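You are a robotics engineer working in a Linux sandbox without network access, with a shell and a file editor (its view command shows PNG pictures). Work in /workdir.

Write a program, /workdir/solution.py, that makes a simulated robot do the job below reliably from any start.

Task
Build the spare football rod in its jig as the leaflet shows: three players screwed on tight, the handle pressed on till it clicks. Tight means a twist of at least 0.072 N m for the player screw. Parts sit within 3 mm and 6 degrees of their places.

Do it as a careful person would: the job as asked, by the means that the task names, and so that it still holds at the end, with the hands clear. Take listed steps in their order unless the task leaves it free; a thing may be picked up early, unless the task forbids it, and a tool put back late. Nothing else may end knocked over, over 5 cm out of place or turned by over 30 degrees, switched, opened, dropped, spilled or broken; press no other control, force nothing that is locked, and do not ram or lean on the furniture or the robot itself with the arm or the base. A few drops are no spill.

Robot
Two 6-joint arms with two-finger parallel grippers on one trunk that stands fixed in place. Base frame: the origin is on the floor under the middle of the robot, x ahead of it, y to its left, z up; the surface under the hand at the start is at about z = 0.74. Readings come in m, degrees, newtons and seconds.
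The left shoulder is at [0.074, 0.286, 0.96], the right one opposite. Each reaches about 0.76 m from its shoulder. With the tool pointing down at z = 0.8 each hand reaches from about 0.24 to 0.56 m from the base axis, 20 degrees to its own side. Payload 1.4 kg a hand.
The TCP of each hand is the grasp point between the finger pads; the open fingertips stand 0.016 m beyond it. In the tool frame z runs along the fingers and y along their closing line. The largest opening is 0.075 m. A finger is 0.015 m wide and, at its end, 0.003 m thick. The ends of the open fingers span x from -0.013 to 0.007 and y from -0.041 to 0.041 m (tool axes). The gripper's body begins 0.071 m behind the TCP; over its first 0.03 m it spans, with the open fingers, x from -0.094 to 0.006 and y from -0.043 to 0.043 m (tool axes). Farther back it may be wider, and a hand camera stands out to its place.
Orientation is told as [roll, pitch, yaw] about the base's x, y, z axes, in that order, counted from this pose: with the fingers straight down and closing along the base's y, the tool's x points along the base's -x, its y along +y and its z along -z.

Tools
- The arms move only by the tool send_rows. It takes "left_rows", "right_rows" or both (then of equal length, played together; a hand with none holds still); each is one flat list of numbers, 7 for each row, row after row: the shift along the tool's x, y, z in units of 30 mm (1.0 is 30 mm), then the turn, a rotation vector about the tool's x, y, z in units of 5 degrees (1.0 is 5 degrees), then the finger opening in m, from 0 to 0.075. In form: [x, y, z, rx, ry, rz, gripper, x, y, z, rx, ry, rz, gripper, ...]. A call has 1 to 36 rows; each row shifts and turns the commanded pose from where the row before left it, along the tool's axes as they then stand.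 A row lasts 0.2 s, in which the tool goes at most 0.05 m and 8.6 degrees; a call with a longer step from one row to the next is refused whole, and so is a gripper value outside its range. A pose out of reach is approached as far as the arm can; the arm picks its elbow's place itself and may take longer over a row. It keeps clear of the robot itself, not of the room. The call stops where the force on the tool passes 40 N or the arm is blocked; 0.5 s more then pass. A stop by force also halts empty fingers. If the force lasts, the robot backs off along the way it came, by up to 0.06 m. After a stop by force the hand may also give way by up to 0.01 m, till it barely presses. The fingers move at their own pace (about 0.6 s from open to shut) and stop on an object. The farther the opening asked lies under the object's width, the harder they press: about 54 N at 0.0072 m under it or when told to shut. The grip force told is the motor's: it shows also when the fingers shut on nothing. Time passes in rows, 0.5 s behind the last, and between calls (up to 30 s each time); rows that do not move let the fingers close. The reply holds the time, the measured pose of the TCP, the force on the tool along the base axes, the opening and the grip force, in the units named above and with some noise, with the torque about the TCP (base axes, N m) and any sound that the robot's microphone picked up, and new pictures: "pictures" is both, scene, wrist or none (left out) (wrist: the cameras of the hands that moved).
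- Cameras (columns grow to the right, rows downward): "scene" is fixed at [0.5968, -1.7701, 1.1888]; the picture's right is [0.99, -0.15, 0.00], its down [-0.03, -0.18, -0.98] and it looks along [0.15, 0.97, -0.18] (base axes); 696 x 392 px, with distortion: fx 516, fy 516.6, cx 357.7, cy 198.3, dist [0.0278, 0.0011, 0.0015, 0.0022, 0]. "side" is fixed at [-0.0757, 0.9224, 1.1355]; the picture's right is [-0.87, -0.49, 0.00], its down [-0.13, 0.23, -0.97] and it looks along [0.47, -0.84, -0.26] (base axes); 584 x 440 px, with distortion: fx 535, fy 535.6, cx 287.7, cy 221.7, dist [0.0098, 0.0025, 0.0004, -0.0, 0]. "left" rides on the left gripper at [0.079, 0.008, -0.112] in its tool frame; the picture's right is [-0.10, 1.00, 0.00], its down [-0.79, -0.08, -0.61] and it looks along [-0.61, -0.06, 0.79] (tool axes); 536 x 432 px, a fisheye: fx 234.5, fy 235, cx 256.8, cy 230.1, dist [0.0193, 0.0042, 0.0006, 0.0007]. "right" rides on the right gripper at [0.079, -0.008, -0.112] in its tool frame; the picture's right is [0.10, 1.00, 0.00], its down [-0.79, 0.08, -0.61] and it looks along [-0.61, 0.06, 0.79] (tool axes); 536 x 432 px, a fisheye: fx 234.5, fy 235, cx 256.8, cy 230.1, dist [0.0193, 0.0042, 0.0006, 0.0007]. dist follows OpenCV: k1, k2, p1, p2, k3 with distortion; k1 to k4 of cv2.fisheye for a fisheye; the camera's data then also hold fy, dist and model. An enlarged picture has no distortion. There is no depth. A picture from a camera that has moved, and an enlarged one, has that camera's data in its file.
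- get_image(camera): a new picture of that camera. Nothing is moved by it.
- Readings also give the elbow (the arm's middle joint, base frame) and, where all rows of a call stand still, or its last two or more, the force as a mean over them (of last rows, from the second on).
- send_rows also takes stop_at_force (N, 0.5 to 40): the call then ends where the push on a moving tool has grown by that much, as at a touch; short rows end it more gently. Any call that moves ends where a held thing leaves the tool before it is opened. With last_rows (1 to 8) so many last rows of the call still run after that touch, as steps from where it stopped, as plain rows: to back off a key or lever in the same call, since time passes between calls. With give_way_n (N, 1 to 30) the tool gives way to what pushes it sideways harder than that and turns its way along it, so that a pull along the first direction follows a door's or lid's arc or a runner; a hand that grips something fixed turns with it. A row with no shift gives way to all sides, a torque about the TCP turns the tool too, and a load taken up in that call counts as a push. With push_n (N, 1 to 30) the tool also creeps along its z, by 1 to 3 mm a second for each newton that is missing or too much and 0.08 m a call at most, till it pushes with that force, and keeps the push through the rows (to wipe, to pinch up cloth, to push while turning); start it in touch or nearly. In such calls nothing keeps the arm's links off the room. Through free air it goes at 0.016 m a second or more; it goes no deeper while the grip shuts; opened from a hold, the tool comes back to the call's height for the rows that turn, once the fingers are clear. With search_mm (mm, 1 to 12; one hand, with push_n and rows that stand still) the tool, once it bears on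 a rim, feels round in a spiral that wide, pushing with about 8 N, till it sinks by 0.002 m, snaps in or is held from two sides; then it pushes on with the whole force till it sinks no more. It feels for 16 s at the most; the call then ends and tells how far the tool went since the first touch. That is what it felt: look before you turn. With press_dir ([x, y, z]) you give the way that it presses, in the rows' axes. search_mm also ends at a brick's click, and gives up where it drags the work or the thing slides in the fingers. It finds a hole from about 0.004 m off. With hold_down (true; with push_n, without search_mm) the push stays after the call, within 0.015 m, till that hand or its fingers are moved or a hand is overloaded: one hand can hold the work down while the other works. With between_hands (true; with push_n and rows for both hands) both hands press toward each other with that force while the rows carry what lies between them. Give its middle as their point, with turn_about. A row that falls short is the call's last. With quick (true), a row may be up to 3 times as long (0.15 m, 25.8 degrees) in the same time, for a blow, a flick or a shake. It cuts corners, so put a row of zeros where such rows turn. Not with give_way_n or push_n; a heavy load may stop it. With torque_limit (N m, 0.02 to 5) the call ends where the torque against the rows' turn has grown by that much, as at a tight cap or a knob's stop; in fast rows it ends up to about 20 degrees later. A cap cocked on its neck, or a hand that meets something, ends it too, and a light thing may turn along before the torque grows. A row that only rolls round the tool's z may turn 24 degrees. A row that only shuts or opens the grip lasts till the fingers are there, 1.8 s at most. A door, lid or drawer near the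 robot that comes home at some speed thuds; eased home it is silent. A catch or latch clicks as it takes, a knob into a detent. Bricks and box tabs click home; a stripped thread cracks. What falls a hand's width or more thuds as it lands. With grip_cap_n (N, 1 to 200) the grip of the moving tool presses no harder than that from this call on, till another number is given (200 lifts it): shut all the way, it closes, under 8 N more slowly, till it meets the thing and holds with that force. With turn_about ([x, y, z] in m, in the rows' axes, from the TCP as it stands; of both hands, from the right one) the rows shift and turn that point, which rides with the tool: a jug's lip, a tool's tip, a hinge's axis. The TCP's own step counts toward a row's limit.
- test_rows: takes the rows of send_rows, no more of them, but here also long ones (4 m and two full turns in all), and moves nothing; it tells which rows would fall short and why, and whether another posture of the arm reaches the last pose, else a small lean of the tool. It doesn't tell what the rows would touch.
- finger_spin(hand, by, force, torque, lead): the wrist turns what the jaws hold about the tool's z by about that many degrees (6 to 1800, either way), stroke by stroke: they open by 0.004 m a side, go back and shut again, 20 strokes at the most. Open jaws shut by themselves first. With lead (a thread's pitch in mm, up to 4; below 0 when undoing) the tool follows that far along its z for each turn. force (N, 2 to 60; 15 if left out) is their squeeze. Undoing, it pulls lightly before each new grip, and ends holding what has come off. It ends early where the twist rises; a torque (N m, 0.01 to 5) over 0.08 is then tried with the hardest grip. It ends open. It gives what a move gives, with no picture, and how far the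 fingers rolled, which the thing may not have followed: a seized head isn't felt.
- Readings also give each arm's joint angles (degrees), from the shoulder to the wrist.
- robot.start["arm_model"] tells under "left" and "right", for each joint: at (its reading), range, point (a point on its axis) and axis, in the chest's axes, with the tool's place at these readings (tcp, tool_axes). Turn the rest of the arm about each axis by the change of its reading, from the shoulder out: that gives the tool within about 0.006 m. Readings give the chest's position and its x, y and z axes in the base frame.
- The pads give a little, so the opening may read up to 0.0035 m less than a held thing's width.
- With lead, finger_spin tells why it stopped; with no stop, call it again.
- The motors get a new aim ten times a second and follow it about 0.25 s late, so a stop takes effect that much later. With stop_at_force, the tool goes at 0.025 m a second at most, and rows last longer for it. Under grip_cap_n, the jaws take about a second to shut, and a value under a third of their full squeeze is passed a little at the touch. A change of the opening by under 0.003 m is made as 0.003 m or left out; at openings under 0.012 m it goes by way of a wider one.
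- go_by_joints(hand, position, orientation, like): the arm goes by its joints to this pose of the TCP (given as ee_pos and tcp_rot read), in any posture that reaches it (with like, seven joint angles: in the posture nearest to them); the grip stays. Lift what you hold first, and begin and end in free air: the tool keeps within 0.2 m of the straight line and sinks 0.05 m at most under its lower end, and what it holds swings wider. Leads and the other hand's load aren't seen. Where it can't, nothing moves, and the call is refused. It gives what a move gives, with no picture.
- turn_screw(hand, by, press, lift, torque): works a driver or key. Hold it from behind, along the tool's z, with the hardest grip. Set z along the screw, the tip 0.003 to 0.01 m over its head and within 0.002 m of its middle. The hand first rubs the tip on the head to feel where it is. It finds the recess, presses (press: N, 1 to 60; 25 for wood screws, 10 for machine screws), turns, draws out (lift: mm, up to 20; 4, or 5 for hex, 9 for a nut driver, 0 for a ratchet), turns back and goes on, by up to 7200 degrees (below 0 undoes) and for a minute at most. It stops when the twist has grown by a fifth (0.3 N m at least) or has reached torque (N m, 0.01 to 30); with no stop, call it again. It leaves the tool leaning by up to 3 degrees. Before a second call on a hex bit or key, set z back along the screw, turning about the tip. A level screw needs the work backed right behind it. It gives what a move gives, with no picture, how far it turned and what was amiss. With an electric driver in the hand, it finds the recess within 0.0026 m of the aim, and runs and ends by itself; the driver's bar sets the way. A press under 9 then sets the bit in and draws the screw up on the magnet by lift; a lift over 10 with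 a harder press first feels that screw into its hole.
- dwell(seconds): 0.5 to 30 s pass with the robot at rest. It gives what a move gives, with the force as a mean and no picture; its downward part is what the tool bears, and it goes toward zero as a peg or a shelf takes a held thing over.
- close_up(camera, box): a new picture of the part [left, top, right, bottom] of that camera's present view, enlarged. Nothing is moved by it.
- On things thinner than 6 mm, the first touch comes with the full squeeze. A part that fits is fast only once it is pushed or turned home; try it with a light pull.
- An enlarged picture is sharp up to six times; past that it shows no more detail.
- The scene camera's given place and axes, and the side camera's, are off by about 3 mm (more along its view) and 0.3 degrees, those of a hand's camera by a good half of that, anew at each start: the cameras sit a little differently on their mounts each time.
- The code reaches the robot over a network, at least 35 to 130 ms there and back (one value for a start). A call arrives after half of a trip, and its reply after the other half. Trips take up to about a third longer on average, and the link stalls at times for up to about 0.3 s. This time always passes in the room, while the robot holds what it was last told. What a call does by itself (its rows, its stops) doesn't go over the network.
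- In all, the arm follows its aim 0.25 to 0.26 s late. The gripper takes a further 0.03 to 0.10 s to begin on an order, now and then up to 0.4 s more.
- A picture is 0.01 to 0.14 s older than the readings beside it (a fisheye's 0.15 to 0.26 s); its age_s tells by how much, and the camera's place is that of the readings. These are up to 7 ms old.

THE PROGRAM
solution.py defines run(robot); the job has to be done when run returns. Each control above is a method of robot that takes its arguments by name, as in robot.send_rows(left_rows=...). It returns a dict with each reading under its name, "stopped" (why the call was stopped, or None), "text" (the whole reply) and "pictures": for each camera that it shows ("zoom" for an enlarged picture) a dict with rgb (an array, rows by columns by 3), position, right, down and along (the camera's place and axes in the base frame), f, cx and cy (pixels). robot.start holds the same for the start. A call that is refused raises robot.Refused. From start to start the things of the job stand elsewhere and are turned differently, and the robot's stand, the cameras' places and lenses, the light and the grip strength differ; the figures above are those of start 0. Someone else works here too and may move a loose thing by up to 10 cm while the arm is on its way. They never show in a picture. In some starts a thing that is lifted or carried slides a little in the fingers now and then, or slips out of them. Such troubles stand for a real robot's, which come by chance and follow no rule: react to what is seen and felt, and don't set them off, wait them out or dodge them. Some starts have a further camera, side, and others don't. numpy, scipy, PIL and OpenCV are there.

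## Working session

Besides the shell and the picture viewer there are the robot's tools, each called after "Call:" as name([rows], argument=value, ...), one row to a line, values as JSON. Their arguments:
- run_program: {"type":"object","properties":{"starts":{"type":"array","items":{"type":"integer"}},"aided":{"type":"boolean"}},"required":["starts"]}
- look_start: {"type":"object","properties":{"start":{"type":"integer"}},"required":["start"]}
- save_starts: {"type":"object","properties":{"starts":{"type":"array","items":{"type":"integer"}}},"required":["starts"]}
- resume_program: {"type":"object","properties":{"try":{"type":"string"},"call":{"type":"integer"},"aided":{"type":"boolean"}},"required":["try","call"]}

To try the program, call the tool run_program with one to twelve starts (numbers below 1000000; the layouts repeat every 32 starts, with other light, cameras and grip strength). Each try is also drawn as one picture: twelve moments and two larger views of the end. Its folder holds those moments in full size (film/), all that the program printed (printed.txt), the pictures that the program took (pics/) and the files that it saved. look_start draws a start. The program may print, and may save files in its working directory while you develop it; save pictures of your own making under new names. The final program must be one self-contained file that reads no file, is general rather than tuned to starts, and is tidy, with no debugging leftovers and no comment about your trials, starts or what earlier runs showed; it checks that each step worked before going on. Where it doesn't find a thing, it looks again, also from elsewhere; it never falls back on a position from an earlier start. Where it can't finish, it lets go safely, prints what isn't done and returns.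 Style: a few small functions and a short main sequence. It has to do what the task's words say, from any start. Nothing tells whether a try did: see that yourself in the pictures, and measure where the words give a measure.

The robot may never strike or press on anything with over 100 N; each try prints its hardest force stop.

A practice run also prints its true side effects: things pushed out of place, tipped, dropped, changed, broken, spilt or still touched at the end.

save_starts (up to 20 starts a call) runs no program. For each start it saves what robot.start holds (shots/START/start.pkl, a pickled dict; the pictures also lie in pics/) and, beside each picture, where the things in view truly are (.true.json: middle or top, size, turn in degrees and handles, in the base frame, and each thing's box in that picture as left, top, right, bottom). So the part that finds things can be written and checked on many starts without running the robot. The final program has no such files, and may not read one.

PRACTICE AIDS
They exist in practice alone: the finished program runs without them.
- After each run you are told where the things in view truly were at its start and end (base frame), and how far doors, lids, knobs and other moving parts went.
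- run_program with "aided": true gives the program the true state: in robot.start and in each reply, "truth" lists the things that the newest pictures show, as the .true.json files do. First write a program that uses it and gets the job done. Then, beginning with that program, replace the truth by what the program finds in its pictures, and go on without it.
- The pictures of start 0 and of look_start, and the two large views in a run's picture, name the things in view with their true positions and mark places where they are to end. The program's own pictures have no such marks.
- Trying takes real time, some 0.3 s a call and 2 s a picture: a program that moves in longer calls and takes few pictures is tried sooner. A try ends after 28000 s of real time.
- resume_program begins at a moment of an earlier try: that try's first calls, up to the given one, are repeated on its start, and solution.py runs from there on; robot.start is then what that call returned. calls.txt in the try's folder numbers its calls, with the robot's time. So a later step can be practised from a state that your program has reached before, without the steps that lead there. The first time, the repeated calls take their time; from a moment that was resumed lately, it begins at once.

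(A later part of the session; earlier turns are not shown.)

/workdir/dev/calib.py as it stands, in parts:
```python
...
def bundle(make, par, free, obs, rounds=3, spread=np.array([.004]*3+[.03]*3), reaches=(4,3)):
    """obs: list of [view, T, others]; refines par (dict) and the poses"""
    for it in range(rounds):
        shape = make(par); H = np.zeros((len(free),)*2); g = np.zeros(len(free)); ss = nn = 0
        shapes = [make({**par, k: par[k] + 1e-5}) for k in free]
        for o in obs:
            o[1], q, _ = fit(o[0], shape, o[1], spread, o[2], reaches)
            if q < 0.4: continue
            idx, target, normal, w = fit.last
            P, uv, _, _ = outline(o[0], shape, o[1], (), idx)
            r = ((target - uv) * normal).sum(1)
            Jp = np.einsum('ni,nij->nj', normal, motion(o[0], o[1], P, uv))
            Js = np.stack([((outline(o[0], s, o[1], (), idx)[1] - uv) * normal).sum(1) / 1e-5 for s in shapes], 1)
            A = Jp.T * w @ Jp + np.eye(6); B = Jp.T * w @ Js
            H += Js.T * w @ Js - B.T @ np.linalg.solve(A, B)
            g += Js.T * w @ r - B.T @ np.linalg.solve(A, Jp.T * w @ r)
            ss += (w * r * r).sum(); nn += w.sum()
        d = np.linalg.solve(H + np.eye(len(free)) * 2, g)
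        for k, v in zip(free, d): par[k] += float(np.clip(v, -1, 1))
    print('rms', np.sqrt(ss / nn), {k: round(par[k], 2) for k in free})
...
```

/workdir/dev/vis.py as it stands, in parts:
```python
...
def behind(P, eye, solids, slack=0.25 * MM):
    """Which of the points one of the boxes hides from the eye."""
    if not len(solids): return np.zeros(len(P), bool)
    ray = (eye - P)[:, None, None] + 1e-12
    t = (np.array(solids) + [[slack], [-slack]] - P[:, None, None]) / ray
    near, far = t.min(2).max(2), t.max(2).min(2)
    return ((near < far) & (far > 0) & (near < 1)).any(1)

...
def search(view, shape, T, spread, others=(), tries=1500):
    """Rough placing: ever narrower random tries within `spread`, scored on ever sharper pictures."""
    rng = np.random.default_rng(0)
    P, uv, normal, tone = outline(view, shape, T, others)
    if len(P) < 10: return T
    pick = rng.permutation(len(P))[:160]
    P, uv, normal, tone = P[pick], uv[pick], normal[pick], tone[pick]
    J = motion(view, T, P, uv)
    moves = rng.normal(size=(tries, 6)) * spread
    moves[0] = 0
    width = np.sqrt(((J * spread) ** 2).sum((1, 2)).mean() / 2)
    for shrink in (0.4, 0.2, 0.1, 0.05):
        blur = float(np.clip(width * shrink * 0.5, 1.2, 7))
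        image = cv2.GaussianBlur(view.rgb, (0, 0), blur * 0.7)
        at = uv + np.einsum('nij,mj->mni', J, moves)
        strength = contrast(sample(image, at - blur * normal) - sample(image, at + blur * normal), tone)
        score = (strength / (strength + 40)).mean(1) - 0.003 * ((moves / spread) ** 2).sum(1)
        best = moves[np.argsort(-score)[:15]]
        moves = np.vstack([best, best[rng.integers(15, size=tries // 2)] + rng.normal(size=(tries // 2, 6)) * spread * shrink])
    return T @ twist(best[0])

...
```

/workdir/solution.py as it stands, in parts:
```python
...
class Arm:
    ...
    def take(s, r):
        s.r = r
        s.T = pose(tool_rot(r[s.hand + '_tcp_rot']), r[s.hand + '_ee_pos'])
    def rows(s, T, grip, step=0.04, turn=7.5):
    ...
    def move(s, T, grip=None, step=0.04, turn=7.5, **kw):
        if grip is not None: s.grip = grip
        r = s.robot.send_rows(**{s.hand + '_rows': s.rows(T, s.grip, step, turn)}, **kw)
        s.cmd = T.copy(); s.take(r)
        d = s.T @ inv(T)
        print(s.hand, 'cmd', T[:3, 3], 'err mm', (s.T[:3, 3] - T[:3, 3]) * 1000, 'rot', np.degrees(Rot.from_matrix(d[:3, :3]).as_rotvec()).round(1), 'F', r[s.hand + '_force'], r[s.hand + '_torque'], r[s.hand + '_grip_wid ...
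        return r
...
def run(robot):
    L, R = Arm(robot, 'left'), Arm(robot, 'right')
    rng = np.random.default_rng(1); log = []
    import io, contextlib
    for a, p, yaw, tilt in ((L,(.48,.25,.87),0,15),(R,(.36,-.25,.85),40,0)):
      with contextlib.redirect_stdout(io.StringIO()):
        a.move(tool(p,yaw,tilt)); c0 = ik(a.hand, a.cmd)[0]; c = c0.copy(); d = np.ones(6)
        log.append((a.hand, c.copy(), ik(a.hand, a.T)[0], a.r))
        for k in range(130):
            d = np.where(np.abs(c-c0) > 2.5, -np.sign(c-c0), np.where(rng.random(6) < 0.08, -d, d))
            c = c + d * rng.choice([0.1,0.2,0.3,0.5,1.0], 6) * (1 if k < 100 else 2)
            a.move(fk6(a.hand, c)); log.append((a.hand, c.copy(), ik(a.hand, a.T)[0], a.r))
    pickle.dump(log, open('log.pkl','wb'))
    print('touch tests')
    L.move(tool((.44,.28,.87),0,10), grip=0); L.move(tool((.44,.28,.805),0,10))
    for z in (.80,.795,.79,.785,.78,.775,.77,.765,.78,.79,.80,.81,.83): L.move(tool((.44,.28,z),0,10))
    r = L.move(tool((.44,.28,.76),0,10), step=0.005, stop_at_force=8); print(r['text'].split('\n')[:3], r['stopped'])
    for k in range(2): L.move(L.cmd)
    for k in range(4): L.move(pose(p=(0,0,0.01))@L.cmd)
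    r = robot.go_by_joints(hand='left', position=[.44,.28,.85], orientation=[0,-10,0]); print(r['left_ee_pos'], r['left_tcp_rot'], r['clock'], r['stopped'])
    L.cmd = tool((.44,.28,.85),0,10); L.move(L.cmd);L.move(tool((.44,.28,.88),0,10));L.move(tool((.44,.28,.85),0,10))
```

View /tmp/a.png

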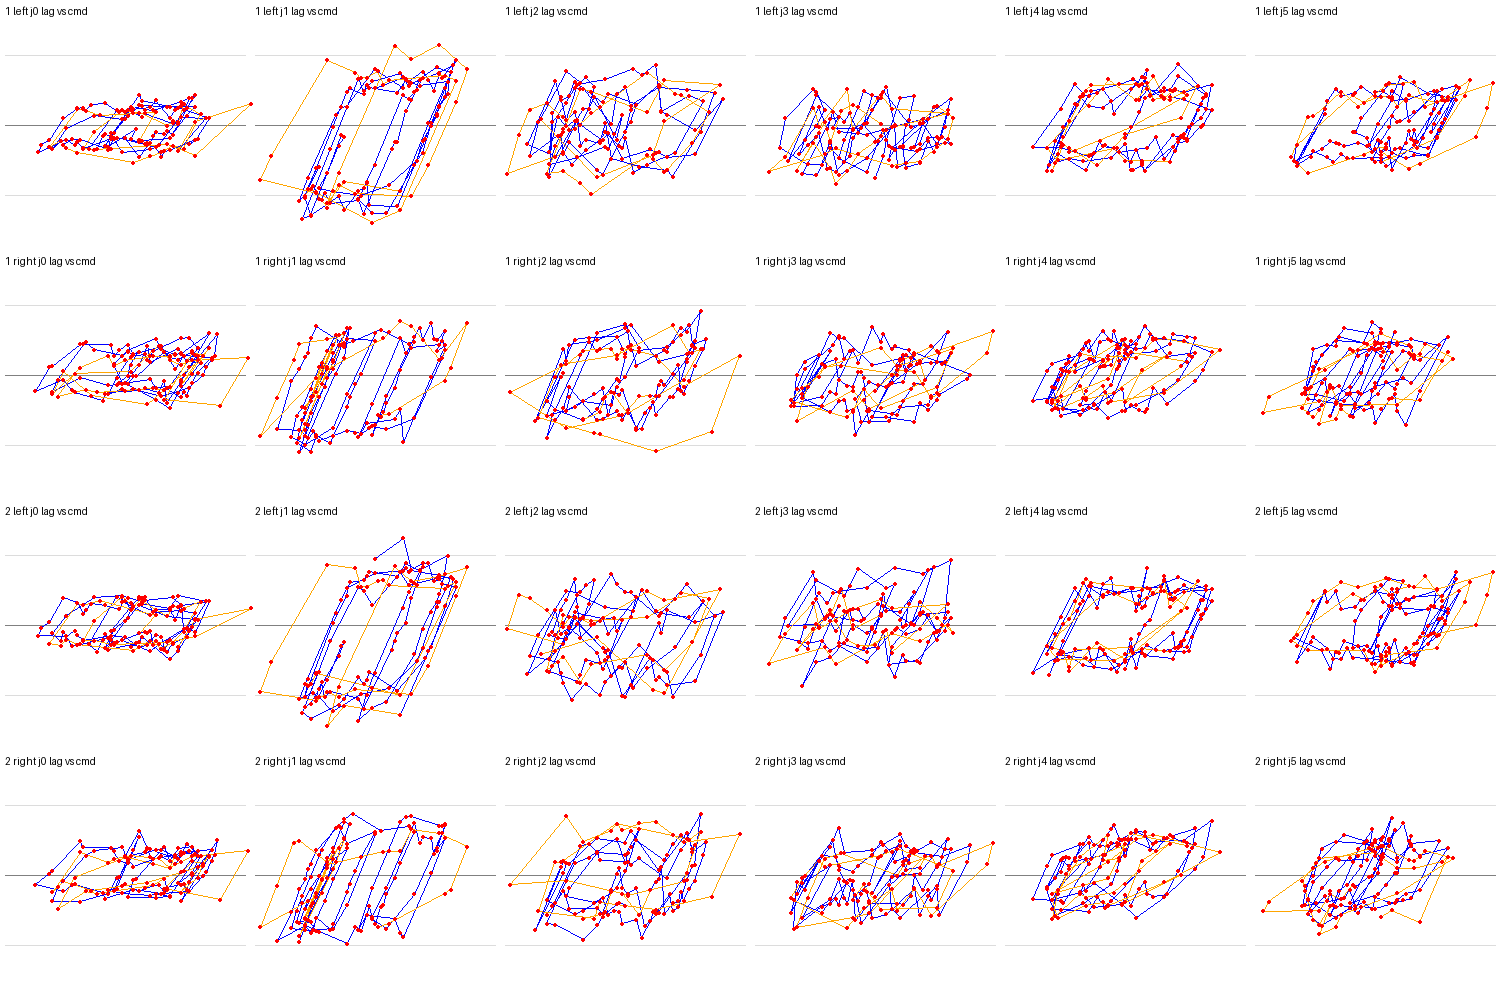

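```bash
cd /workdir; mkdir -p src
cat > src/a_geometry.py <<'E'
"""Builds the spare football rod in its jig: back halves, rod, front halves, screws, handle.

Everything is placed in the jig's frame: the origin lies on the rod's line in the middle nest,
x points to the players' heads, y along the rod to the stop and z up. Lengths are in m and angles
in degrees, but shapes are written in mm. Parts are found by fitting their outlines to the hand
cameras' pictures; the jig's outline tells each arm where it truly is.
"""
import itertools
import time

import cv2
import numpy as np
from scipy.spatial.transform import Rotation

MM = 0.001
X, Y, Z = np.eye(3)
DOWN = np.diag([-1.0, 1.0, -1.0])
TABLE, BOARD = -58 * MM, -18 * MM
NESTS = (190 * MM, 0.0, -190 * MM)


class Trouble(Exception):
    """A step did not work."""


# ---------------------------------------------------------------- geometry

def unit(v):
    v = np.asarray(v, float)
    return v / np.maximum(np.linalg.norm(v, axis=-1, keepdims=True), 1e-12)


def pose(R=np.eye(3), p=(0, 0, 0)):
    T = np.zeros(np.broadcast_shapes(np.shape(R)[:-2], np.shape(p)[:-1]) + (4, 4))
    T[..., :3, :3], T[..., :3, 3], T[..., 3, 3] = R, p, 1
    return T


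def shift(x=0, y=0, z=0):
    return pose(p=np.stack(np.broadcast_arrays(x, y, z), -1))


def turn(axis, degrees):
    angle = np.radians(degrees)[..., None, None]
    cross = np.cross(np.eye(3), axis)
    return pose(np.eye(3) + np.sin(angle) * cross + (1 - np.cos(angle)) * cross @ cross)


def inv(T):
    R = np.swapaxes(T[..., :3, :3], -1, -2)
    return pose(R, -(R @ T[..., :3, 3:])[..., 0])


def apply(T, points):
    return np.asarray(points) @ np.swapaxes(T[..., :3, :3], -1, -2) + (T[:3, 3] if T.ndim == 2 else T[..., None, :3, 3])


def twist(move):
    """The pose that a shift and a rotation vector (radians) give."""
    return pose(Rotation.from_rotvec(move[..., 3:]).as_matrix(), move[..., :3])


def untwist(T):
    return np.concatenate([T[..., :3, 3], Rotation.from_matrix(T[..., :3, :3]).as_rotvec()], -1)


def apart(A, B):
    """Distance and angle between two poses."""
    move = untwist(inv(A) @ B)
    return np.linalg.norm(move[..., :3], axis=-1), np.degrees(np.linalg.norm(move[..., 3:], axis=-1))


def between(A, B, steps):
    """Poses along the straight way from A to B, without A."""
    return A @ twist(np.outer(np.arange(1, steps + 1) / steps, untwist(inv(A) @ B)))


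def heading(T):
    return np.degrees(np.arctan2(T[..., 1, 0], T[..., 0, 0]))


def doubt(mm, degrees):
    """The covariance of a pose that is unsure by so much along and about its axes."""
    return np.diag(np.r_[np.ones(3) * mm * MM, np.radians(np.ones(3) * degrees)] ** 2)


def carried(T):
    """The matrix that retells a small move of a frame for the frame that lies at T in it."""
    R = T[:3, :3].T
    return np.block([[R, -R @ np.cross(np.eye(3), T[:3, 3])], [np.zeros((3, 3)), R]])


def hand_at(tip, yaw=0, tilt=0, lean=0):
    """The tool's pose with its fingertips at `tip`; tilt leans it over its camera, lean along its jaws."""
    return pose(p=tip) @ turn(Z, yaw) @ turn(X, lean) @ turn(Y, -np.asarray(tilt)) @ pose(DOWN) @ shift(z=-TIP)


# ---------------------------------------------------------------- kinematics

TIP = 16 * MM
SHOULDERS = {'left': (0.06, 0.3, 0.96), 'right': (0.06, -0.3, 0.96)}
UPPER, FORE, CRANK = 0.264, np.hypot(0.06, 0.245), np.arctan2(0.06, 0.245)
LINKS = ((Z, (0, 0, 0)), (Y, (0.02, 0, 0)), (Y, (0, 0, UPPER)), (Y, (-0.06, 0, 0.245)), (-X, (0, 0, 0.074)), (Z, (0, 0, 0)))
FLANGE = np.array([0.044, 0, 0.1663])
LIMITS = np.array([[-100, -80, 28, -84, -84, -115], [100, 110, 168, 85, 84, 115]])


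def frames(q):
    """The frame of each joint and of the tool, from the shoulder."""
    chain = [np.eye(4)]
    for k, (axis, offset) in enumerate(LINKS):
        chain.append(chain[-1] @ pose(p=offset) @ turn(axis, q[..., k]))
    return chain[1:] + [chain[-1] @ pose(p=FLANGE)]


def forward(q):
    return frames(q)[-1]


def inverse(T):
    """Joint angles for a tool pose told from the shoulder; out of reach, the elbow comes out straight."""
    wrist = T[..., :3, 3] - T[..., :3, :3] @ FLANGE
    yaw = np.degrees(np.arctan2(wrist[..., 1], wrist[..., 0]))
    local = turn(Z, -yaw) @ T
    pitch = np.arctan2(local[..., 0, 2], local[..., 2, 2]) % (2 * np.pi)
    side = np.degrees(np.arcsin(np.clip(local[..., 1, 2], -1, 1)))
    roll = heading(turn(X, side) @ turn(Y, -np.degrees(pitch)) @ local)
    out = np.hypot(wrist[..., 0], wrist[..., 1]) - 0.02 - 0.074 * np.sin(pitch)
    up = wrist[..., 2] - 0.074 * np.cos(pitch)
    bend = np.arccos(np.clip((out ** 2 + up ** 2 - UPPER ** 2 - FORE ** 2) / (2 * UPPER * FORE), -1, 1))
    shoulder = np.degrees(np.arctan2(out, up) - np.arctan2(FORE * np.sin(bend), UPPER + FORE * np.cos(bend)))
    elbow = np.degrees(bend + CRANK)
    return np.stack([yaw, shoulder, elbow, np.degrees(pitch) - shoulder - elbow, side, roll], -1)


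def jacobian(q):
    """The tool's small moves, in its own axes, for a degree of each joint."""
    return untwist(inv(forward(q)) @ forward(q + 0.01 * np.eye(6))).T / 0.01


def spare(q):
    """How many degrees the joints keep from their limits."""
    return np.minimum(q - LIMITS[0], LIMITS[1] - q).min(-1)
E
cat > src/b_vision.py <<'E'


# ---------------------------------------------------------------- outlines and how they are fitted

ANY, DARK, BLUE, WARM, RED = (0, 0, 0), (-.58, -.58, -.58), (-.9, -.2, .5), (.7, 0, -.7), (.5, -.9, -.4)


class Shape:
    """A thing's edges and solid boxes. An edge point holds its place, its tangent, the normals of the two
    faces that meet there, the radius of their fillet and how the thing's colour differs from what lies behind."""

    def __init__(self, step=2.0):
        self.step, self.rows, self.solids, self.dark = step, np.zeros((0, 16)), [], []

    def add(self, points, tangent, n1, n2, radius, tone):
        columns = [points * MM, tangent, n1, n2, [radius * MM], tone]
        self.rows = np.vstack([self.rows, np.hstack([np.broadcast_to(c, (len(points), np.shape(c)[-1])) for c in columns])])

    def edge(self, a, b, n1, n2, radius=0, tone=ANY, step=None):
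        a, b = np.array(a, float), np.array(b, float)
        n = max(1, int(np.linalg.norm(b - a) / (step or self.step) + 0.37))
        self.add(a + np.outer((np.arange(n) + 0.5) / n, b - a), unit(b - a), unit(n1), unit(n2), radius, tone)

    def solid(self, a, b, inset=0):
        self.solids.append(np.array([np.minimum(a, b) + inset, np.maximum(a, b) - inset]) * MM)

    def box(self, a, b, radius=0, tone=ANY, step=None):
        self.solid(a, b, 0.35 * radius)
        if tone == DARK:
            self.dark.append(self.solids[-1])
        corner = np.array([np.minimum(a, b) + radius, np.maximum(a, b) - radius], float)
        for (j, k), sj, sk in itertools.product(((1, 2), (2, 0), (0, 1)), (0, 1), (0, 1)):
            ends = corner.copy()
            ends[:, j], ends[:, k] = corner[sj, j], corner[sk, k]
            self.edge(*ends, np.eye(3)[j] * (2 * sj - 1), np.eye(3)[k] * (2 * sk - 1), radius, tone, step)

    def ring(self, centre, radius, normal=Z, tone=ANY, n=16, hole=False):
        """The rim of a round face, or of a hole in a face."""
        u = unit(np.cross(normal, (0.3, 0.5, 0.7)))
        angle = np.arange(n)[:, None] * 2 * np.pi / n
        out = np.cos(angle) * u + np.sin(angle) * np.cross(normal, u)
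        self.add(centre + radius * out, np.cross(normal, out), normal, unit(normal + 0.01 * out) if hole else out, 0, tone)

    def tube(self, a, b, radius, tone=ANY, step=None):
        u = unit(np.cross(np.subtract(b, a), (0.3, 0.5, 0.7)))
        v = np.cross(unit(np.subtract(b, a)), u)
        for n1, n2 in ((u, v), (v, -u), (-u, -v), (-v, u)):
            self.edge(a, b, n1, n2, radius, tone, step)


def project(lens, points):
    """The pixels of points that are told in the camera's own axes."""
    off = np.maximum(np.linalg.norm(points[..., :2], axis=-1, keepdims=True), 1e-9)
    if lens.get('model') == 'fisheye':
        angle = np.arctan2(off, points[..., 2:])
        out = angle * np.polyval(np.r_[lens['dist'][::-1], 1], angle ** 2)
    else:
        out = off / np.maximum(points[..., 2:], MM)
    return points[..., :2] / off * out * (lens['f'], lens.get('fy', lens['f'])) + (lens['cx'], lens['cy'])


def sample(image, pixels):
    return cv2.remap(image, pixels.astype(np.float32), None, cv2.INTER_LINEAR, borderMode=cv2.BORDER_REPLICATE)


class View:
    """A picture, the pose `eye` of its camera, and the pixels that the hand leaves `free`."""

    def __init__(self, picture, eye):
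        self.lens, self.eye = picture, eye
        self.rgb = picture['rgb'].astype(np.float32)
        self.free = np.zeros(self.rgb.shape[:2], np.uint8)
        self.free[3:-3, 3:-3] = 1

    def project(self, points):
        return project(self.lens, (points - self.eye[:3, 3]) @ self.eye[:3, :3])

    def sees(self, pixels):
        rows, columns = self.free.shape
        return self.free[np.clip(pixels[..., 1], 0, rows - 1).astype(int), np.clip(pixels[..., 0], 0, columns - 1).astype(int)] > 0

    def cover(self, points, margin):
        """Leaves out what the hull of these points hides."""
        hull = cv2.convexHull(np.clip(self.project(points), -3000, 3000).astype(np.int32))
        cv2.fillConvexPoly(self.free, hull, 0)
        cv2.polylines(self.free, [hull], True, 0, 2 * margin)

    def plan(self, low, high, z, step):
        """The level plane at z as seen from above: its points, their colours and which of them are in view."""
        x, y = np.meshgrid(np.arange(low[0], high[0], step), np.arange(low[1], high[1], step), indexing='ij')
        points = np.stack([x, y, np.full(x.shape, z)], -1)
        pixels = self.project(points)
        return points, sample(self.rgb, pixels), self.sees(pixels)


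def behind(points, eye, solids, inset):
    """Which of the points one of the boxes hides from the eye."""
    if not len(solids):
        return np.zeros(len(points), bool)
    t = (np.array(solids) + [[inset], [-inset]] - points[:, None, None]) / ((eye - points)[:, None, None] + 1e-12)
    near, far = t.min(2).max(2), t.max(2).min(2)
    return ((near < far) & (far > 0) & (near < 1)).any(1)


def outline(view, shape, T, others=()):
    """The edge points that show when the shape lies at T: place on the shape, pixel, outward normal, tone."""
    eye = apply(inv(T), view.eye[:3, 3])
    rows = shape.rows[view.sees(view.project(apply(T, shape.rows[:, :3])))]
    points, tangent, n1, n2, radius, tone = np.split(rows, [3, 6, 9, 12, 13], 1)
    ray = unit(eye - points)
    f1, f2 = (n1 * ray).sum(1), (n2 * ray).sum(1)
    rim, hole = f1 * f2 < 0, ((n1 * n2).sum(1) > 0.99) & (f1 > 0.15)
    crease = (np.minimum(f1, f2) > 0.12) & (radius[:, 0] == 0)
    out = unit(np.cross(tangent, ray))
    out *= np.sign((out * np.where(hole[:, None], n2 - n1, n1 + n2)).sum(1, keepdims=True) + 1e-15)
    points = points + radius * out
    pixels = view.project(apply(T, points))
    normal = unit(view.project(apply(T, points + 0.1 * MM * tangent)) - pixels)[:, ::-1] * (1, -1)
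    normal *= np.sign((normal * (view.project(apply(T, points + 0.1 * MM * out)) - pixels)).sum(1, keepdims=True))
    keep = (rim | hole | crease) & view.sees(pixels) & (np.abs((ray * tangent).sum(1)) < 0.96)
    keep[keep] = ~behind(points[keep], eye, shape.solids, 0.25 * MM)
    black = keep & (tone == DARK).all(1) & ~hole
    keep[black] = ~behind((points + 0.6 * MM * out)[black], (points - 0.03 * ray)[black], shape.dark, 0)
    for other, place in others:
        keep[keep] = ~behind(apply(inv(place) @ T, points[keep]), apply(inv(place), view.eye[:3, 3]), other.solids, -0.5 * MM)
    return points[keep], pixels[keep], normal[keep], (tone * (rim | hole)[:, None])[keep]


def motion(view, T, points, pixels):
    """How the points' pixels follow each of the six small moves of the shape."""
    return np.moveaxis(view.project(apply(T @ twist(np.eye(6) * 1e-5), points)) - pixels, 0, -1) / 1e-5


def contrast(step, tone):
    """How much a colour step, inside less outside, looks like the edge that is expected."""
    return np.where(tone.any(-1), np.maximum((step * tone).sum(-1), 0), 0.7 * np.linalg.norm(step, axis=-1))


def search(view, shape, T, unsure, others=(), tries=1500):
    """Places a shape roughly: ever narrower random tries, scored on ever sharper copies of the picture."""
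    rng = np.random.default_rng(0)
    seen = outline(view, shape, T, others)
    if len(seen[0]) < 10:
        return T
    pick = rng.permutation(len(seen[0]))[:160]
    points, pixels, normal, tone = (part[pick] for part in seen)
    spread = np.linalg.cholesky(unsure)
    follow = motion(view, T, points, pixels) @ spread
    width = np.sqrt((follow ** 2).sum((1, 2)).mean() / 2)
    moves = np.vstack([np.zeros(6), rng.normal(size=(tries, 6))])
    for shrink in (0.4, 0.2, 0.1, 0.05):
        blur = float(np.clip(width * shrink * 0.5, 1.2, 7))
        image = cv2.GaussianBlur(view.rgb, (0, 0), blur * 0.7)
        at = pixels + np.einsum('nij,mj->mni', follow, moves)
        strength = contrast(sample(image, at - blur * normal) - sample(image, at + blur * normal), tone)
        best = moves[np.argsort(0.003 * (moves ** 2).sum(1) - (strength / (strength + 40)).mean(1))[:15]]
        moves = np.vstack([best, best[rng.integers(15, size=tries // 2)] + rng.normal(size=(tries // 2, 6)) * shrink])
    return T @ twist(spread @ best[0])


def peaks(view, pixels, normal, tone, reach):
    """The edges of the picture that lie across each outline point: their offsets and strengths (0 to 1)."""
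    k = np.arange(-reach - 2, reach + 3)
    line = pixels[:, None] + k[:, None] * normal[:, None]
    colour = sum(sample(view.rgb, line + side * normal[:, None, ::-1] * (1, -1)) for side in (-1.5, 0, 1.5)) / 3
    step = contrast(colour[:, :-2] - colour[:, 2:], tone[:, None])
    before, here, after = step[:, :-2], step[:, 1:-1], step[:, 2:]
    top = (here >= before) & (here > after) & (here > 4)
    offset = k[2:-2] + 0.5 * (after - before) / np.maximum(2 * here - before - after, 1e-6)
    return top * offset, top * here / (here + 15) * np.sqrt(here / (here.max(1, keepdims=True) + 1e-6))


def fit(view, shape, T, unsure, others=(), rough=True):
    """Places a shape on the picture's edges. Gives its pose, the share of its outline that was found,
    and the information that the picture holds about the pose."""
    start, prior = T, np.linalg.inv(unsure)
    if rough:
        T = search(view, shape, T, unsure, others)
    for reach in (8, 5, 3):
        points, pixels, normal, tone = outline(view, shape, T, others)
        if len(points) < 10:
            return start, 0.0, np.zeros((6, 6))
        follow = np.einsum('ni,nij->nj', normal, motion(view, T, points, pixels))
        offset, strength = peaks(view, pixels, normal, tone, reach)
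        gone, move = untwist(inv(start) @ T), np.zeros(6)
        for width in np.geomspace(reach * 0.6, max(0.6, reach * 0.2), 6):
            weight = strength * np.exp(-0.5 * ((offset - (follow @ move)[:, None]) / width) ** 2)
            weight /= (weight.sum(1, keepdims=True) + 0.15) * max(1.0, width) ** 2
            information = follow.T * weight.sum(1) @ follow
            move = np.linalg.solve(information + prior, follow.T @ (weight * offset).sum(1) - prior @ gone)
        T = T @ twist(move)
    found = ((np.abs(offset - (follow @ move)[:, None]) < 1.3) & (strength > 0.25)).any(1)
    return T, found.mean(), information
E
cat > src/c_shapes.py <<'E'


# ---------------------------------------------------------------- the things' shapes

def jig_shape():
    shape = Shape(3)
    for y in np.array(NESTS) / MM:
        for side in (1, -1):
            shape.box((-22.5, y + side * 15.55, -18), (21.25, y + side * 20.05, -13.1), 0.9, DARK)
            shape.box((16.8, y + side * 11.3, -18), (21.25, y + side * 15.55, -13.1), 0.9, DARK)
            shape.box((-77, y + side * 11.7, -18), (-62.15, y + side * 15.65, -7.05), 0.9, DARK)
        shape.box((-81.25, y - 15.65, -18), (-77, y + 15.65, -7.05), 0.9, DARK)
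        shape.box((-77, y - 11, -18), (-58.1, y + 11, -12.2), 0.9, DARK)
    shape.box((-91.55, -234, -36), (48.45, 288, -18), 1.5, ANY, 6)
    shape.box((-20.6, 270.1, -18), (18.4, 286.4, 9), 1.5, WARM)
    return shape


JIG = jig_shape()
FINGER = np.array([(x, y, z) for z, back, thick in ((16, -6, 3), (-12, -34, 6.5), (-45, -70, 19), (-71, -94, 30))
                   for x in (6, back) for y in (0, thick)]) * MM
PALM = np.array(list(itertools.product((-94, 6), (-62, 62), (-71, -130)))) * MM


def finger(side, width):
    return FINGER * (1, side, 1) + (0, side * width / 2, 0)
E
cat > src/d_arm.py <<'E'


# ---------------------------------------------------------------- an arm

STICTION = np.array([0.28, 0.85, 0.5, 0.35, 0.45, 0.45])
PLAY = np.array([0.18, 0, 0, 0, 0, 0.35])
DRIFT = doubt(1.5, 0.5)


def camera_pose(picture):
    axes = np.array([picture['right'], picture['down'], picture['along']]).T
    return pose(Rotation.from_matrix(axes).as_matrix(), picture['position'])


class Arm:
    """An arm with its camera. Its readings are off, so a Kalman filter, fed with views of the jig, keeps an
    `error`: where the shoulder lies, the joints' offsets, and a rest that drifts as the tool moves."""

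    def __init__(self, robot, hand):
        self.robot, self.hand, self.opening = robot, hand, 0.075
        self.error = np.r_[np.subtract(SHOULDERS[hand], (0.5, 0.15, 0.74 - TABLE)), np.zeros(12)]
        self.unsure = np.diag(np.r_[0.1, 0.1, 0.005, 1, 1, 1, 3, 3, 3, np.sqrt(np.diag(DRIFT))] ** 2)
        self.q, self.slack = None, np.zeros(6)
        self.read(robot.start)
        self.aim = self.q.copy()
        self.lens = robot.start['pictures'][hand]
        self.mount, self.mount_error = inv(self.told) @ camera_pose(self.lens), np.eye(4)

    def read(self, reply):
        self.reply, self.width = reply, reply[self.hand + '_grip_width']
        R = Rotation.from_euler('xyz', reply[self.hand + '_tcp_rot'], degrees=True).as_matrix()
        self.told = pose(R @ DOWN, reply[self.hand + '_ee_pos'])
        q = inverse(pose(p=-np.array(SHOULDERS[self.hand])) @ self.told)
        if self.q is not None:
            self.slack = np.clip(self.slack - (q - self.q), -PLAY, PLAY)
            distance, angle = apart(forward(self.q), forward(q))
            keep = np.r_[np.ones(9), np.full(6, np.exp(-(distance + angle * 0.003) / 0.2))]
            self.error *= keep
            self.unsure *= np.outer(keep, keep)
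            self.unsure[9:, 9:] += DRIFT * (1 - keep[-1] ** 2) + doubt(0.2, 0.05)
        self.q = q

    def at(self, q):
        """Where the tool truly is at these readings."""
        return pose(p=self.error[:3]) @ forward(q + self.error[3:9]) @ twist(self.error[9:])

    def joints(self, T):
        """The readings at which the tool truly is at T."""
        return inverse(pose(p=-self.error[:3]) @ T @ inv(twist(self.error[9:]))) - self.error[3:9]

    @property
    def tool(self):
        return self.at(self.q + self.slack)

    def effect(self):
        """How the tool follows each part of `error`."""
        return np.hstack([np.vstack([self.tool[:3, :3].T, np.zeros((3, 3))]), jacobian(self.q + self.error[3:9]), np.eye(6)])

    def doubt_of(self, T):
        """How unsure the arm is of where a thing that lies at T shows in its pictures."""
        effect = carried(inv(self.tool) @ T) @ self.effect()
        return effect @ self.unsure @ effect.T

    def learn(self, tool, information):
        """Takes in a measured pose of the tool."""
        noise = np.linalg.inv(information + np.linalg.inv(doubt(1000, 300))) + doubt(0.1, 0.05)
        before = self.error.copy()
        for _ in range(3):
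            effect = self.effect()
            gain = self.unsure @ effect.T @ np.linalg.inv(effect @ self.unsure @ effect.T + noise)
            self.error = before + gain @ (untwist(inv(self.tool) @ tool) + effect @ (self.error - before))
        self.unsure -= gain @ effect @ self.unsure

    def send(self, aims, opening=None, **options):
        """Commands joint angles, one after the other; gives the reason if the call was stopped."""
        self.opening = self.opening if opening is None else opening
        way = [forward(self.aim)]
        for T in forward(np.atleast_2d(aims)):
            distance, angle = apart(way[-1], T)
            way += list(between(way[-1], T, int(max(distance / 0.048, angle / 8.4)) + 1))
        for first in range(0, len(way) - 1, 36):
            part = np.array(way[first:first + 37])
            rows = untwist(inv(part[:-1]) @ part[1:]) / np.r_[[0.03] * 3, [np.radians(5)] * 3]
            rows = np.c_[rows, np.full(len(rows), self.opening)]
            self.read(self.robot.send_rows(**{self.hand + '_rows': rows.ravel().tolist()}, **options))
            self.aim = inverse(part[-1])
            if self.reply['stopped']:
                self.aim = self.q.copy()
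                return self.reply['stopped']

    def follow(self, way, opening=None, **options):
        """Goes through these readings, each joint commanded ahead by as much as it sticks."""
        aims, lead, rest = [], np.clip(self.aim - self.q, -STICTION, STICTION), self.q + self.slack
        for q in way:
            moving = np.abs(q - rest) > 0.1
            lead = np.where(moving, np.sign(q - rest) * (0.9 * STICTION + PLAY), lead)
            rest = np.where(moving, q, rest)
            aims.append(q + lead)
        return self.send(aims, opening, **options)

    def glide(self, T, opening=None, step=0.02, **options):
        """Goes straight to T."""
        distance, angle = apart(self.tool, T)
        way = self.joints(between(self.tool, T, int(max(distance / step, angle / 6)) + 1))
        if spare(way).min() < -2.5:
            raise Trouble('a pose is out of reach')
        return self.follow(way, opening, **options)

    def settle(self, T, within=0.5 * MM, point=(0, 0, TIP), tries=8):
        """Nudges the joints till a point of the tool is where T puts it. The wrist moves only if it must."""
        for _ in range(tries):
            miss = apply(inv(self.tool) @ T, point) - point
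            step = self.joints(T) - self.q - self.slack
            step[3:] *= np.abs(step[3:]) > 0.45
            if np.linalg.norm(miss) < within and not step[3:].any():
                return True
            effect = (carried(pose(p=point)) @ jacobian(self.q))[:3]
            step[:3] = np.linalg.solve(effect[:, :3], miss - effect[:, 3:] @ step[3:])
            step[:3] *= np.linalg.norm(effect[:, :3] * step[:3], axis=0) > 0.4 * within
            way, lead = np.sign(step), self.aim - self.q
            ahead = way * (np.clip(way * lead, 0.7 * STICTION, 1.5 * STICTION) + PLAY + way * self.slack)
            self.send(np.where(way != 0, self.q + step + ahead, self.aim))
        return False

    def grip(self, opening, force=200):
        return self.send([self.aim] * 3, opening, grip_cap_n=force)

    def look(self, points=None, margin=12):
        """The camera's whole picture, or an enlarged one of these points."""
        time.sleep(0.25)
        if points is None:
            picture = self.robot.get_image(camera=self.hand)['pictures'][self.hand]
        else:
            size = np.array(self.lens['rgb'].shape[1::-1])
            pixels = np.clip(project(self.lens, apply(inv(self.tool @ self.mount_error @ self.mount), points)), 0, size)
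            half = np.clip(np.ptp(pixels, axis=0).max() / 2 + margin, 40, 150)
            middle = np.clip((pixels.min(0) + pixels.max(0)) / 2, half * 0.8, size - half * 0.8)
            box = np.clip([middle - half, middle + half], 0, size).astype(int).ravel().tolist()
            picture = self.robot.close_up(camera=self.hand, box=box)['pictures']['zoom']
        held = self.mount_error @ inv(self.told) @ camera_pose(picture)
        view = View(picture, self.tool @ held)
        view.held, margin = held, int(picture['f'] / 90) + 1
        for side, k in itertools.product((1, -1), (0, 4, 8)):
            view.cover(apply(self.tool, finger(side, self.width)[k:k + 8]), margin)
        view.cover(apply(self.tool, PALM), margin)
        return view

    def fix(self, view, others=(), shape=JIG, guess=np.eye(4), unsure=None):
        """Finds the jig in the view and learns from it where the tool is; says whether that worked."""
        unsure = 2 * self.doubt_of(np.eye(4)) if unsure is None else unsure
        seen, share, information = fit(view, shape, guess, unsure, others)
        if share < 0.55:
            return False
        back = carried(inv(self.tool) @ seen)
        self.learn(inv(seen) @ self.tool, back.T @ information @ back / 4)
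        view.eye = self.tool @ view.held
        return True
E
cat > src/e_find.py <<'E'


# ---------------------------------------------------------------- finding things

def find_jig(arm, view):
    """Matches a plan of the board, light wood with dark nests, for each likely error of the camera's axes."""
    step, eye = 3 * MM, view.eye
    corner = np.array([-0.105, -0.25])
    x, y = np.meshgrid(np.arange(corner[0], 0.065, step), np.arange(corner[1], 0.305, step), indexing='ij')
    board = np.full(x.shape, 0.4, np.float32)
    for (low, high), shade in [(JIG.solids[-2], 1)] + [(solid, 0) for solid in JIG.dark]:
        board[(x > low[0] - MM) & (x < high[0] + MM) & (y > low[1] - MM) & (y < high[1] + MM)] = shade
    board -= cv2.GaussianBlur(board, (0, 0), 8)
    best = []
    for angles in itertools.product((-5, -2.5, 0, 2.5, 5), (-5, -2.5, 0, 2.5, 5), (-8, -4, 0, 4, 8)):
        view.eye = pose(Rotation.from_euler('xyz', angles, degrees=True).as_matrix() @ eye[:3, :3], eye[:3, 3])
        points, colour, seen = view.plan(corner - (0.15, 0.25), (0.2, 0.55), BOARD + 4 * MM, step)
        wood = np.log(np.maximum(colour[..., 0] - 0.5 * colour[..., 2], 0) + 20)
        wood = (wood - cv2.GaussianBlur(wood * seen, (0, 0), 8) / (cv2.GaussianBlur(seen * np.float32(1), (0, 0), 8) + 1e-3)) * seen
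        match = cv2.matchTemplate(wood.astype(np.float32), board, cv2.TM_CCOEFF_NORMED)
        place = points[np.unravel_index(match.argmax(), match.shape)][:2] - corner
        best.append((match.max(), eye @ inv(view.eye) @ shift(*place)))
    view.eye = eye
    return any(arm.fix(view, guess=guess, unsure=doubt(4, 1.5)) for _, guess in sorted(best, key=lambda b: -b[0])[:3])
E
cat > build.sh <<'E'
#!/bin/bash
# build.sh [dev files...]: concatenates the sources (and test hooks) into solution.py
cd /workdir; cat src/*.py "$@" > solution.py; cat src/*.py > /tmp/core.py; python3 -c "import ast;ast.parse(open('solution.py').read())"
E
chmod +x build.sh
cat > dev/tools.py <<'E'
import pickle, glob, sys
from PIL import Image
np.set_printoptions(precision=3, suppress=True, linewidth=200)
def draw(view, items, scale=1, text=''):
    im = cv2.resize(view.lens['rgb'], None, fx=scale, fy=scale, interpolation=cv2.INTER_CUBIC)
    im[cv2.resize(view.free, im.shape[1::-1], interpolation=cv2.INTER_NEAREST) == 0, 2] //= 2
    for it in items:
        P, uv, n, tone = outline(view, *it)
        for u, t in zip(uv, tone):
            cv2.circle(im, tuple(int(x) for x in ((u + 0.5) * scale - 0.5) * 16), 12, (255, 0, 0) if t.any() else (0, 255, 0), -1, cv2.LINE_AA, 4)
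    cv2.putText(im, text, (5, 18), 0, 0.55, (255, 255, 0), 2)
    return im
def sheet(ims, out, cols=2, scale=1):
    if scale != 1: ims = [cv2.resize(i, None, fx=scale, fy=scale, interpolation=cv2.INTER_AREA) for i in ims]
    h = max(i.shape[0] for i in ims); w = max(i.shape[1] for i in ims)
    M = np.zeros((h * ((len(ims) + cols - 1) // cols), w * cols, 3), np.uint8)
    for k, i in enumerate(ims): M[k // cols * h:k // cols * h + i.shape[0], k % cols * w:k % cols * w + i.shape[1]] = i
    Image.fromarray(M).save(out)
def mm(T):
    d = untwist(T); return np.r_[d[:3] * 1000, np.degrees(d[3:])].round(1)
E
cat > /tmp/t.py <<'E'
exec(open('/tmp/core.py').read()); exec(open('/workdir/dev/tools.py').read())
class Fake:
    def __init__(s,st): s.start=st
    def get_image(s,camera): return s.start
ims=[]
for s in range(12):
    st=pickle.load(open(f'/workdir/shots/{s}/start.pkl','rb'))
    for h in ('left','right'):
        a=Arm(Fake(st),h); v=a.look(); t=time.time(); ok=find_jig(a,v)
        print(s,h,ok,(np.array(SHOULDERS[h])-a.error[:3]),a.error[3:9].round(1),round(time.time()-t,1))
        if h=='left': ims.append(draw(v,[(JIG,np.eye(4))])[60:340])
sheet(ims,'/tmp/a.png',3)
E
./build.sh; python3 /tmp/t.py
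```

```text
0 left True [0.496 0.043 0.795] [-0.  -0.6 -0.5  0.1  1.1  0.6] 1.0
0 right True [0.486 0.044 0.795] [-0.1 -0.3 -0.3  2.1  1.9  1.8] 0.9
1 left True [0.48  0.189 0.795] [ 0.3 -0.4 -0.2  3.8  0.  -3.3] 0.9
1 right True [0.491 0.185 0.797] [ 0.1 -0.2 -0.2  0.4 -0.8 -0.7] 0.9
2 left True [0.477 0.133 0.795] [ 0.1 -0.2 -0.1  3.6 -1.4 -0.3] 0.9
2 right True [0.48  0.138 0.798] [-0.1  0.2  0.2  2.   3.4  0.5] 0.8
3 left True [0.437 0.095 0.795] [ 0.2 -0.3 -0.2  2.4  0.7 -1.7] 0.8
3 right True [0.438 0.09  0.795] [ 0.3 -0.3 -0.3  1.2 -0.1 -2.3] 0.8
4 left True [0.487 0.094 0.797] [-0.2 -0.1 -0.1  0.2  1.7  2.1] 0.8
4 right True [0.485 0.095 0.794] [-0.  -0.4 -0.4  2.3  1.6  0.3] 0.8
5 left True [0.484 0.236 0.793] [-0.  -0.7 -0.6  3.6 -0.3 -0.4] 0.8
5 right True [0.506 0.238 0.796] [-0.4 -0.8 -0.6 -2.2 -0.1  3.4] 0.8
6 left True [0.496 0.092 0.794] [-0.3 -0.9 -0.7 -0.1  0.3  3.2] 0.8
6 right True [0.491 0.083 0.795] [-0.1 -0.4 -0.4  0.5 -2.5  0.7] 0.8
7 left True [0.496 0.182 0.796] [ 0.2 -0.5 -0.5 -1.3 -0.8 -1.8] 0.8
7 right True [0.481 0.187 0.795] [-0.2 -0.3 -0.2  2.2 -0.3  2. ] 0.8
8 left True [0.477 0.093 0.796] [-0.1 -0.  -0.   3.1  1.8  1.6] 0.8
8 right True [0.483 0.093 0.796] [ 0.3 -0.1 -0.1  2.2  1.9 -2. ] 0.8
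9 left True [0.481 0.033 0.796] [ 0.  -0.2 -0.2  2.2 -1.6  0.3] 0.8
9 right True [0.482 0.033 0.797] [-0.2  0.1  0.1  2.5 -1.3  2.4] 0.8
10 left True [0.529 0.082 0.796] [ 0.  -0.1 -0.1  3.1 -2.5  0.1] 0.8
10 right True [0.525 0.081 0.799] [ 0.1  0.5  0.5  2.5 -0.5 -0.9] 0.8
11 left True [0.533 0.09  0.797] [-0.1 -0.   0.1  2.2  0.7  1. ] 0.8
11 right True [0.531 0.093 0.797] [ 0.3 -0.1 -0.   1.9  1.1 -2.2] 0.8
```

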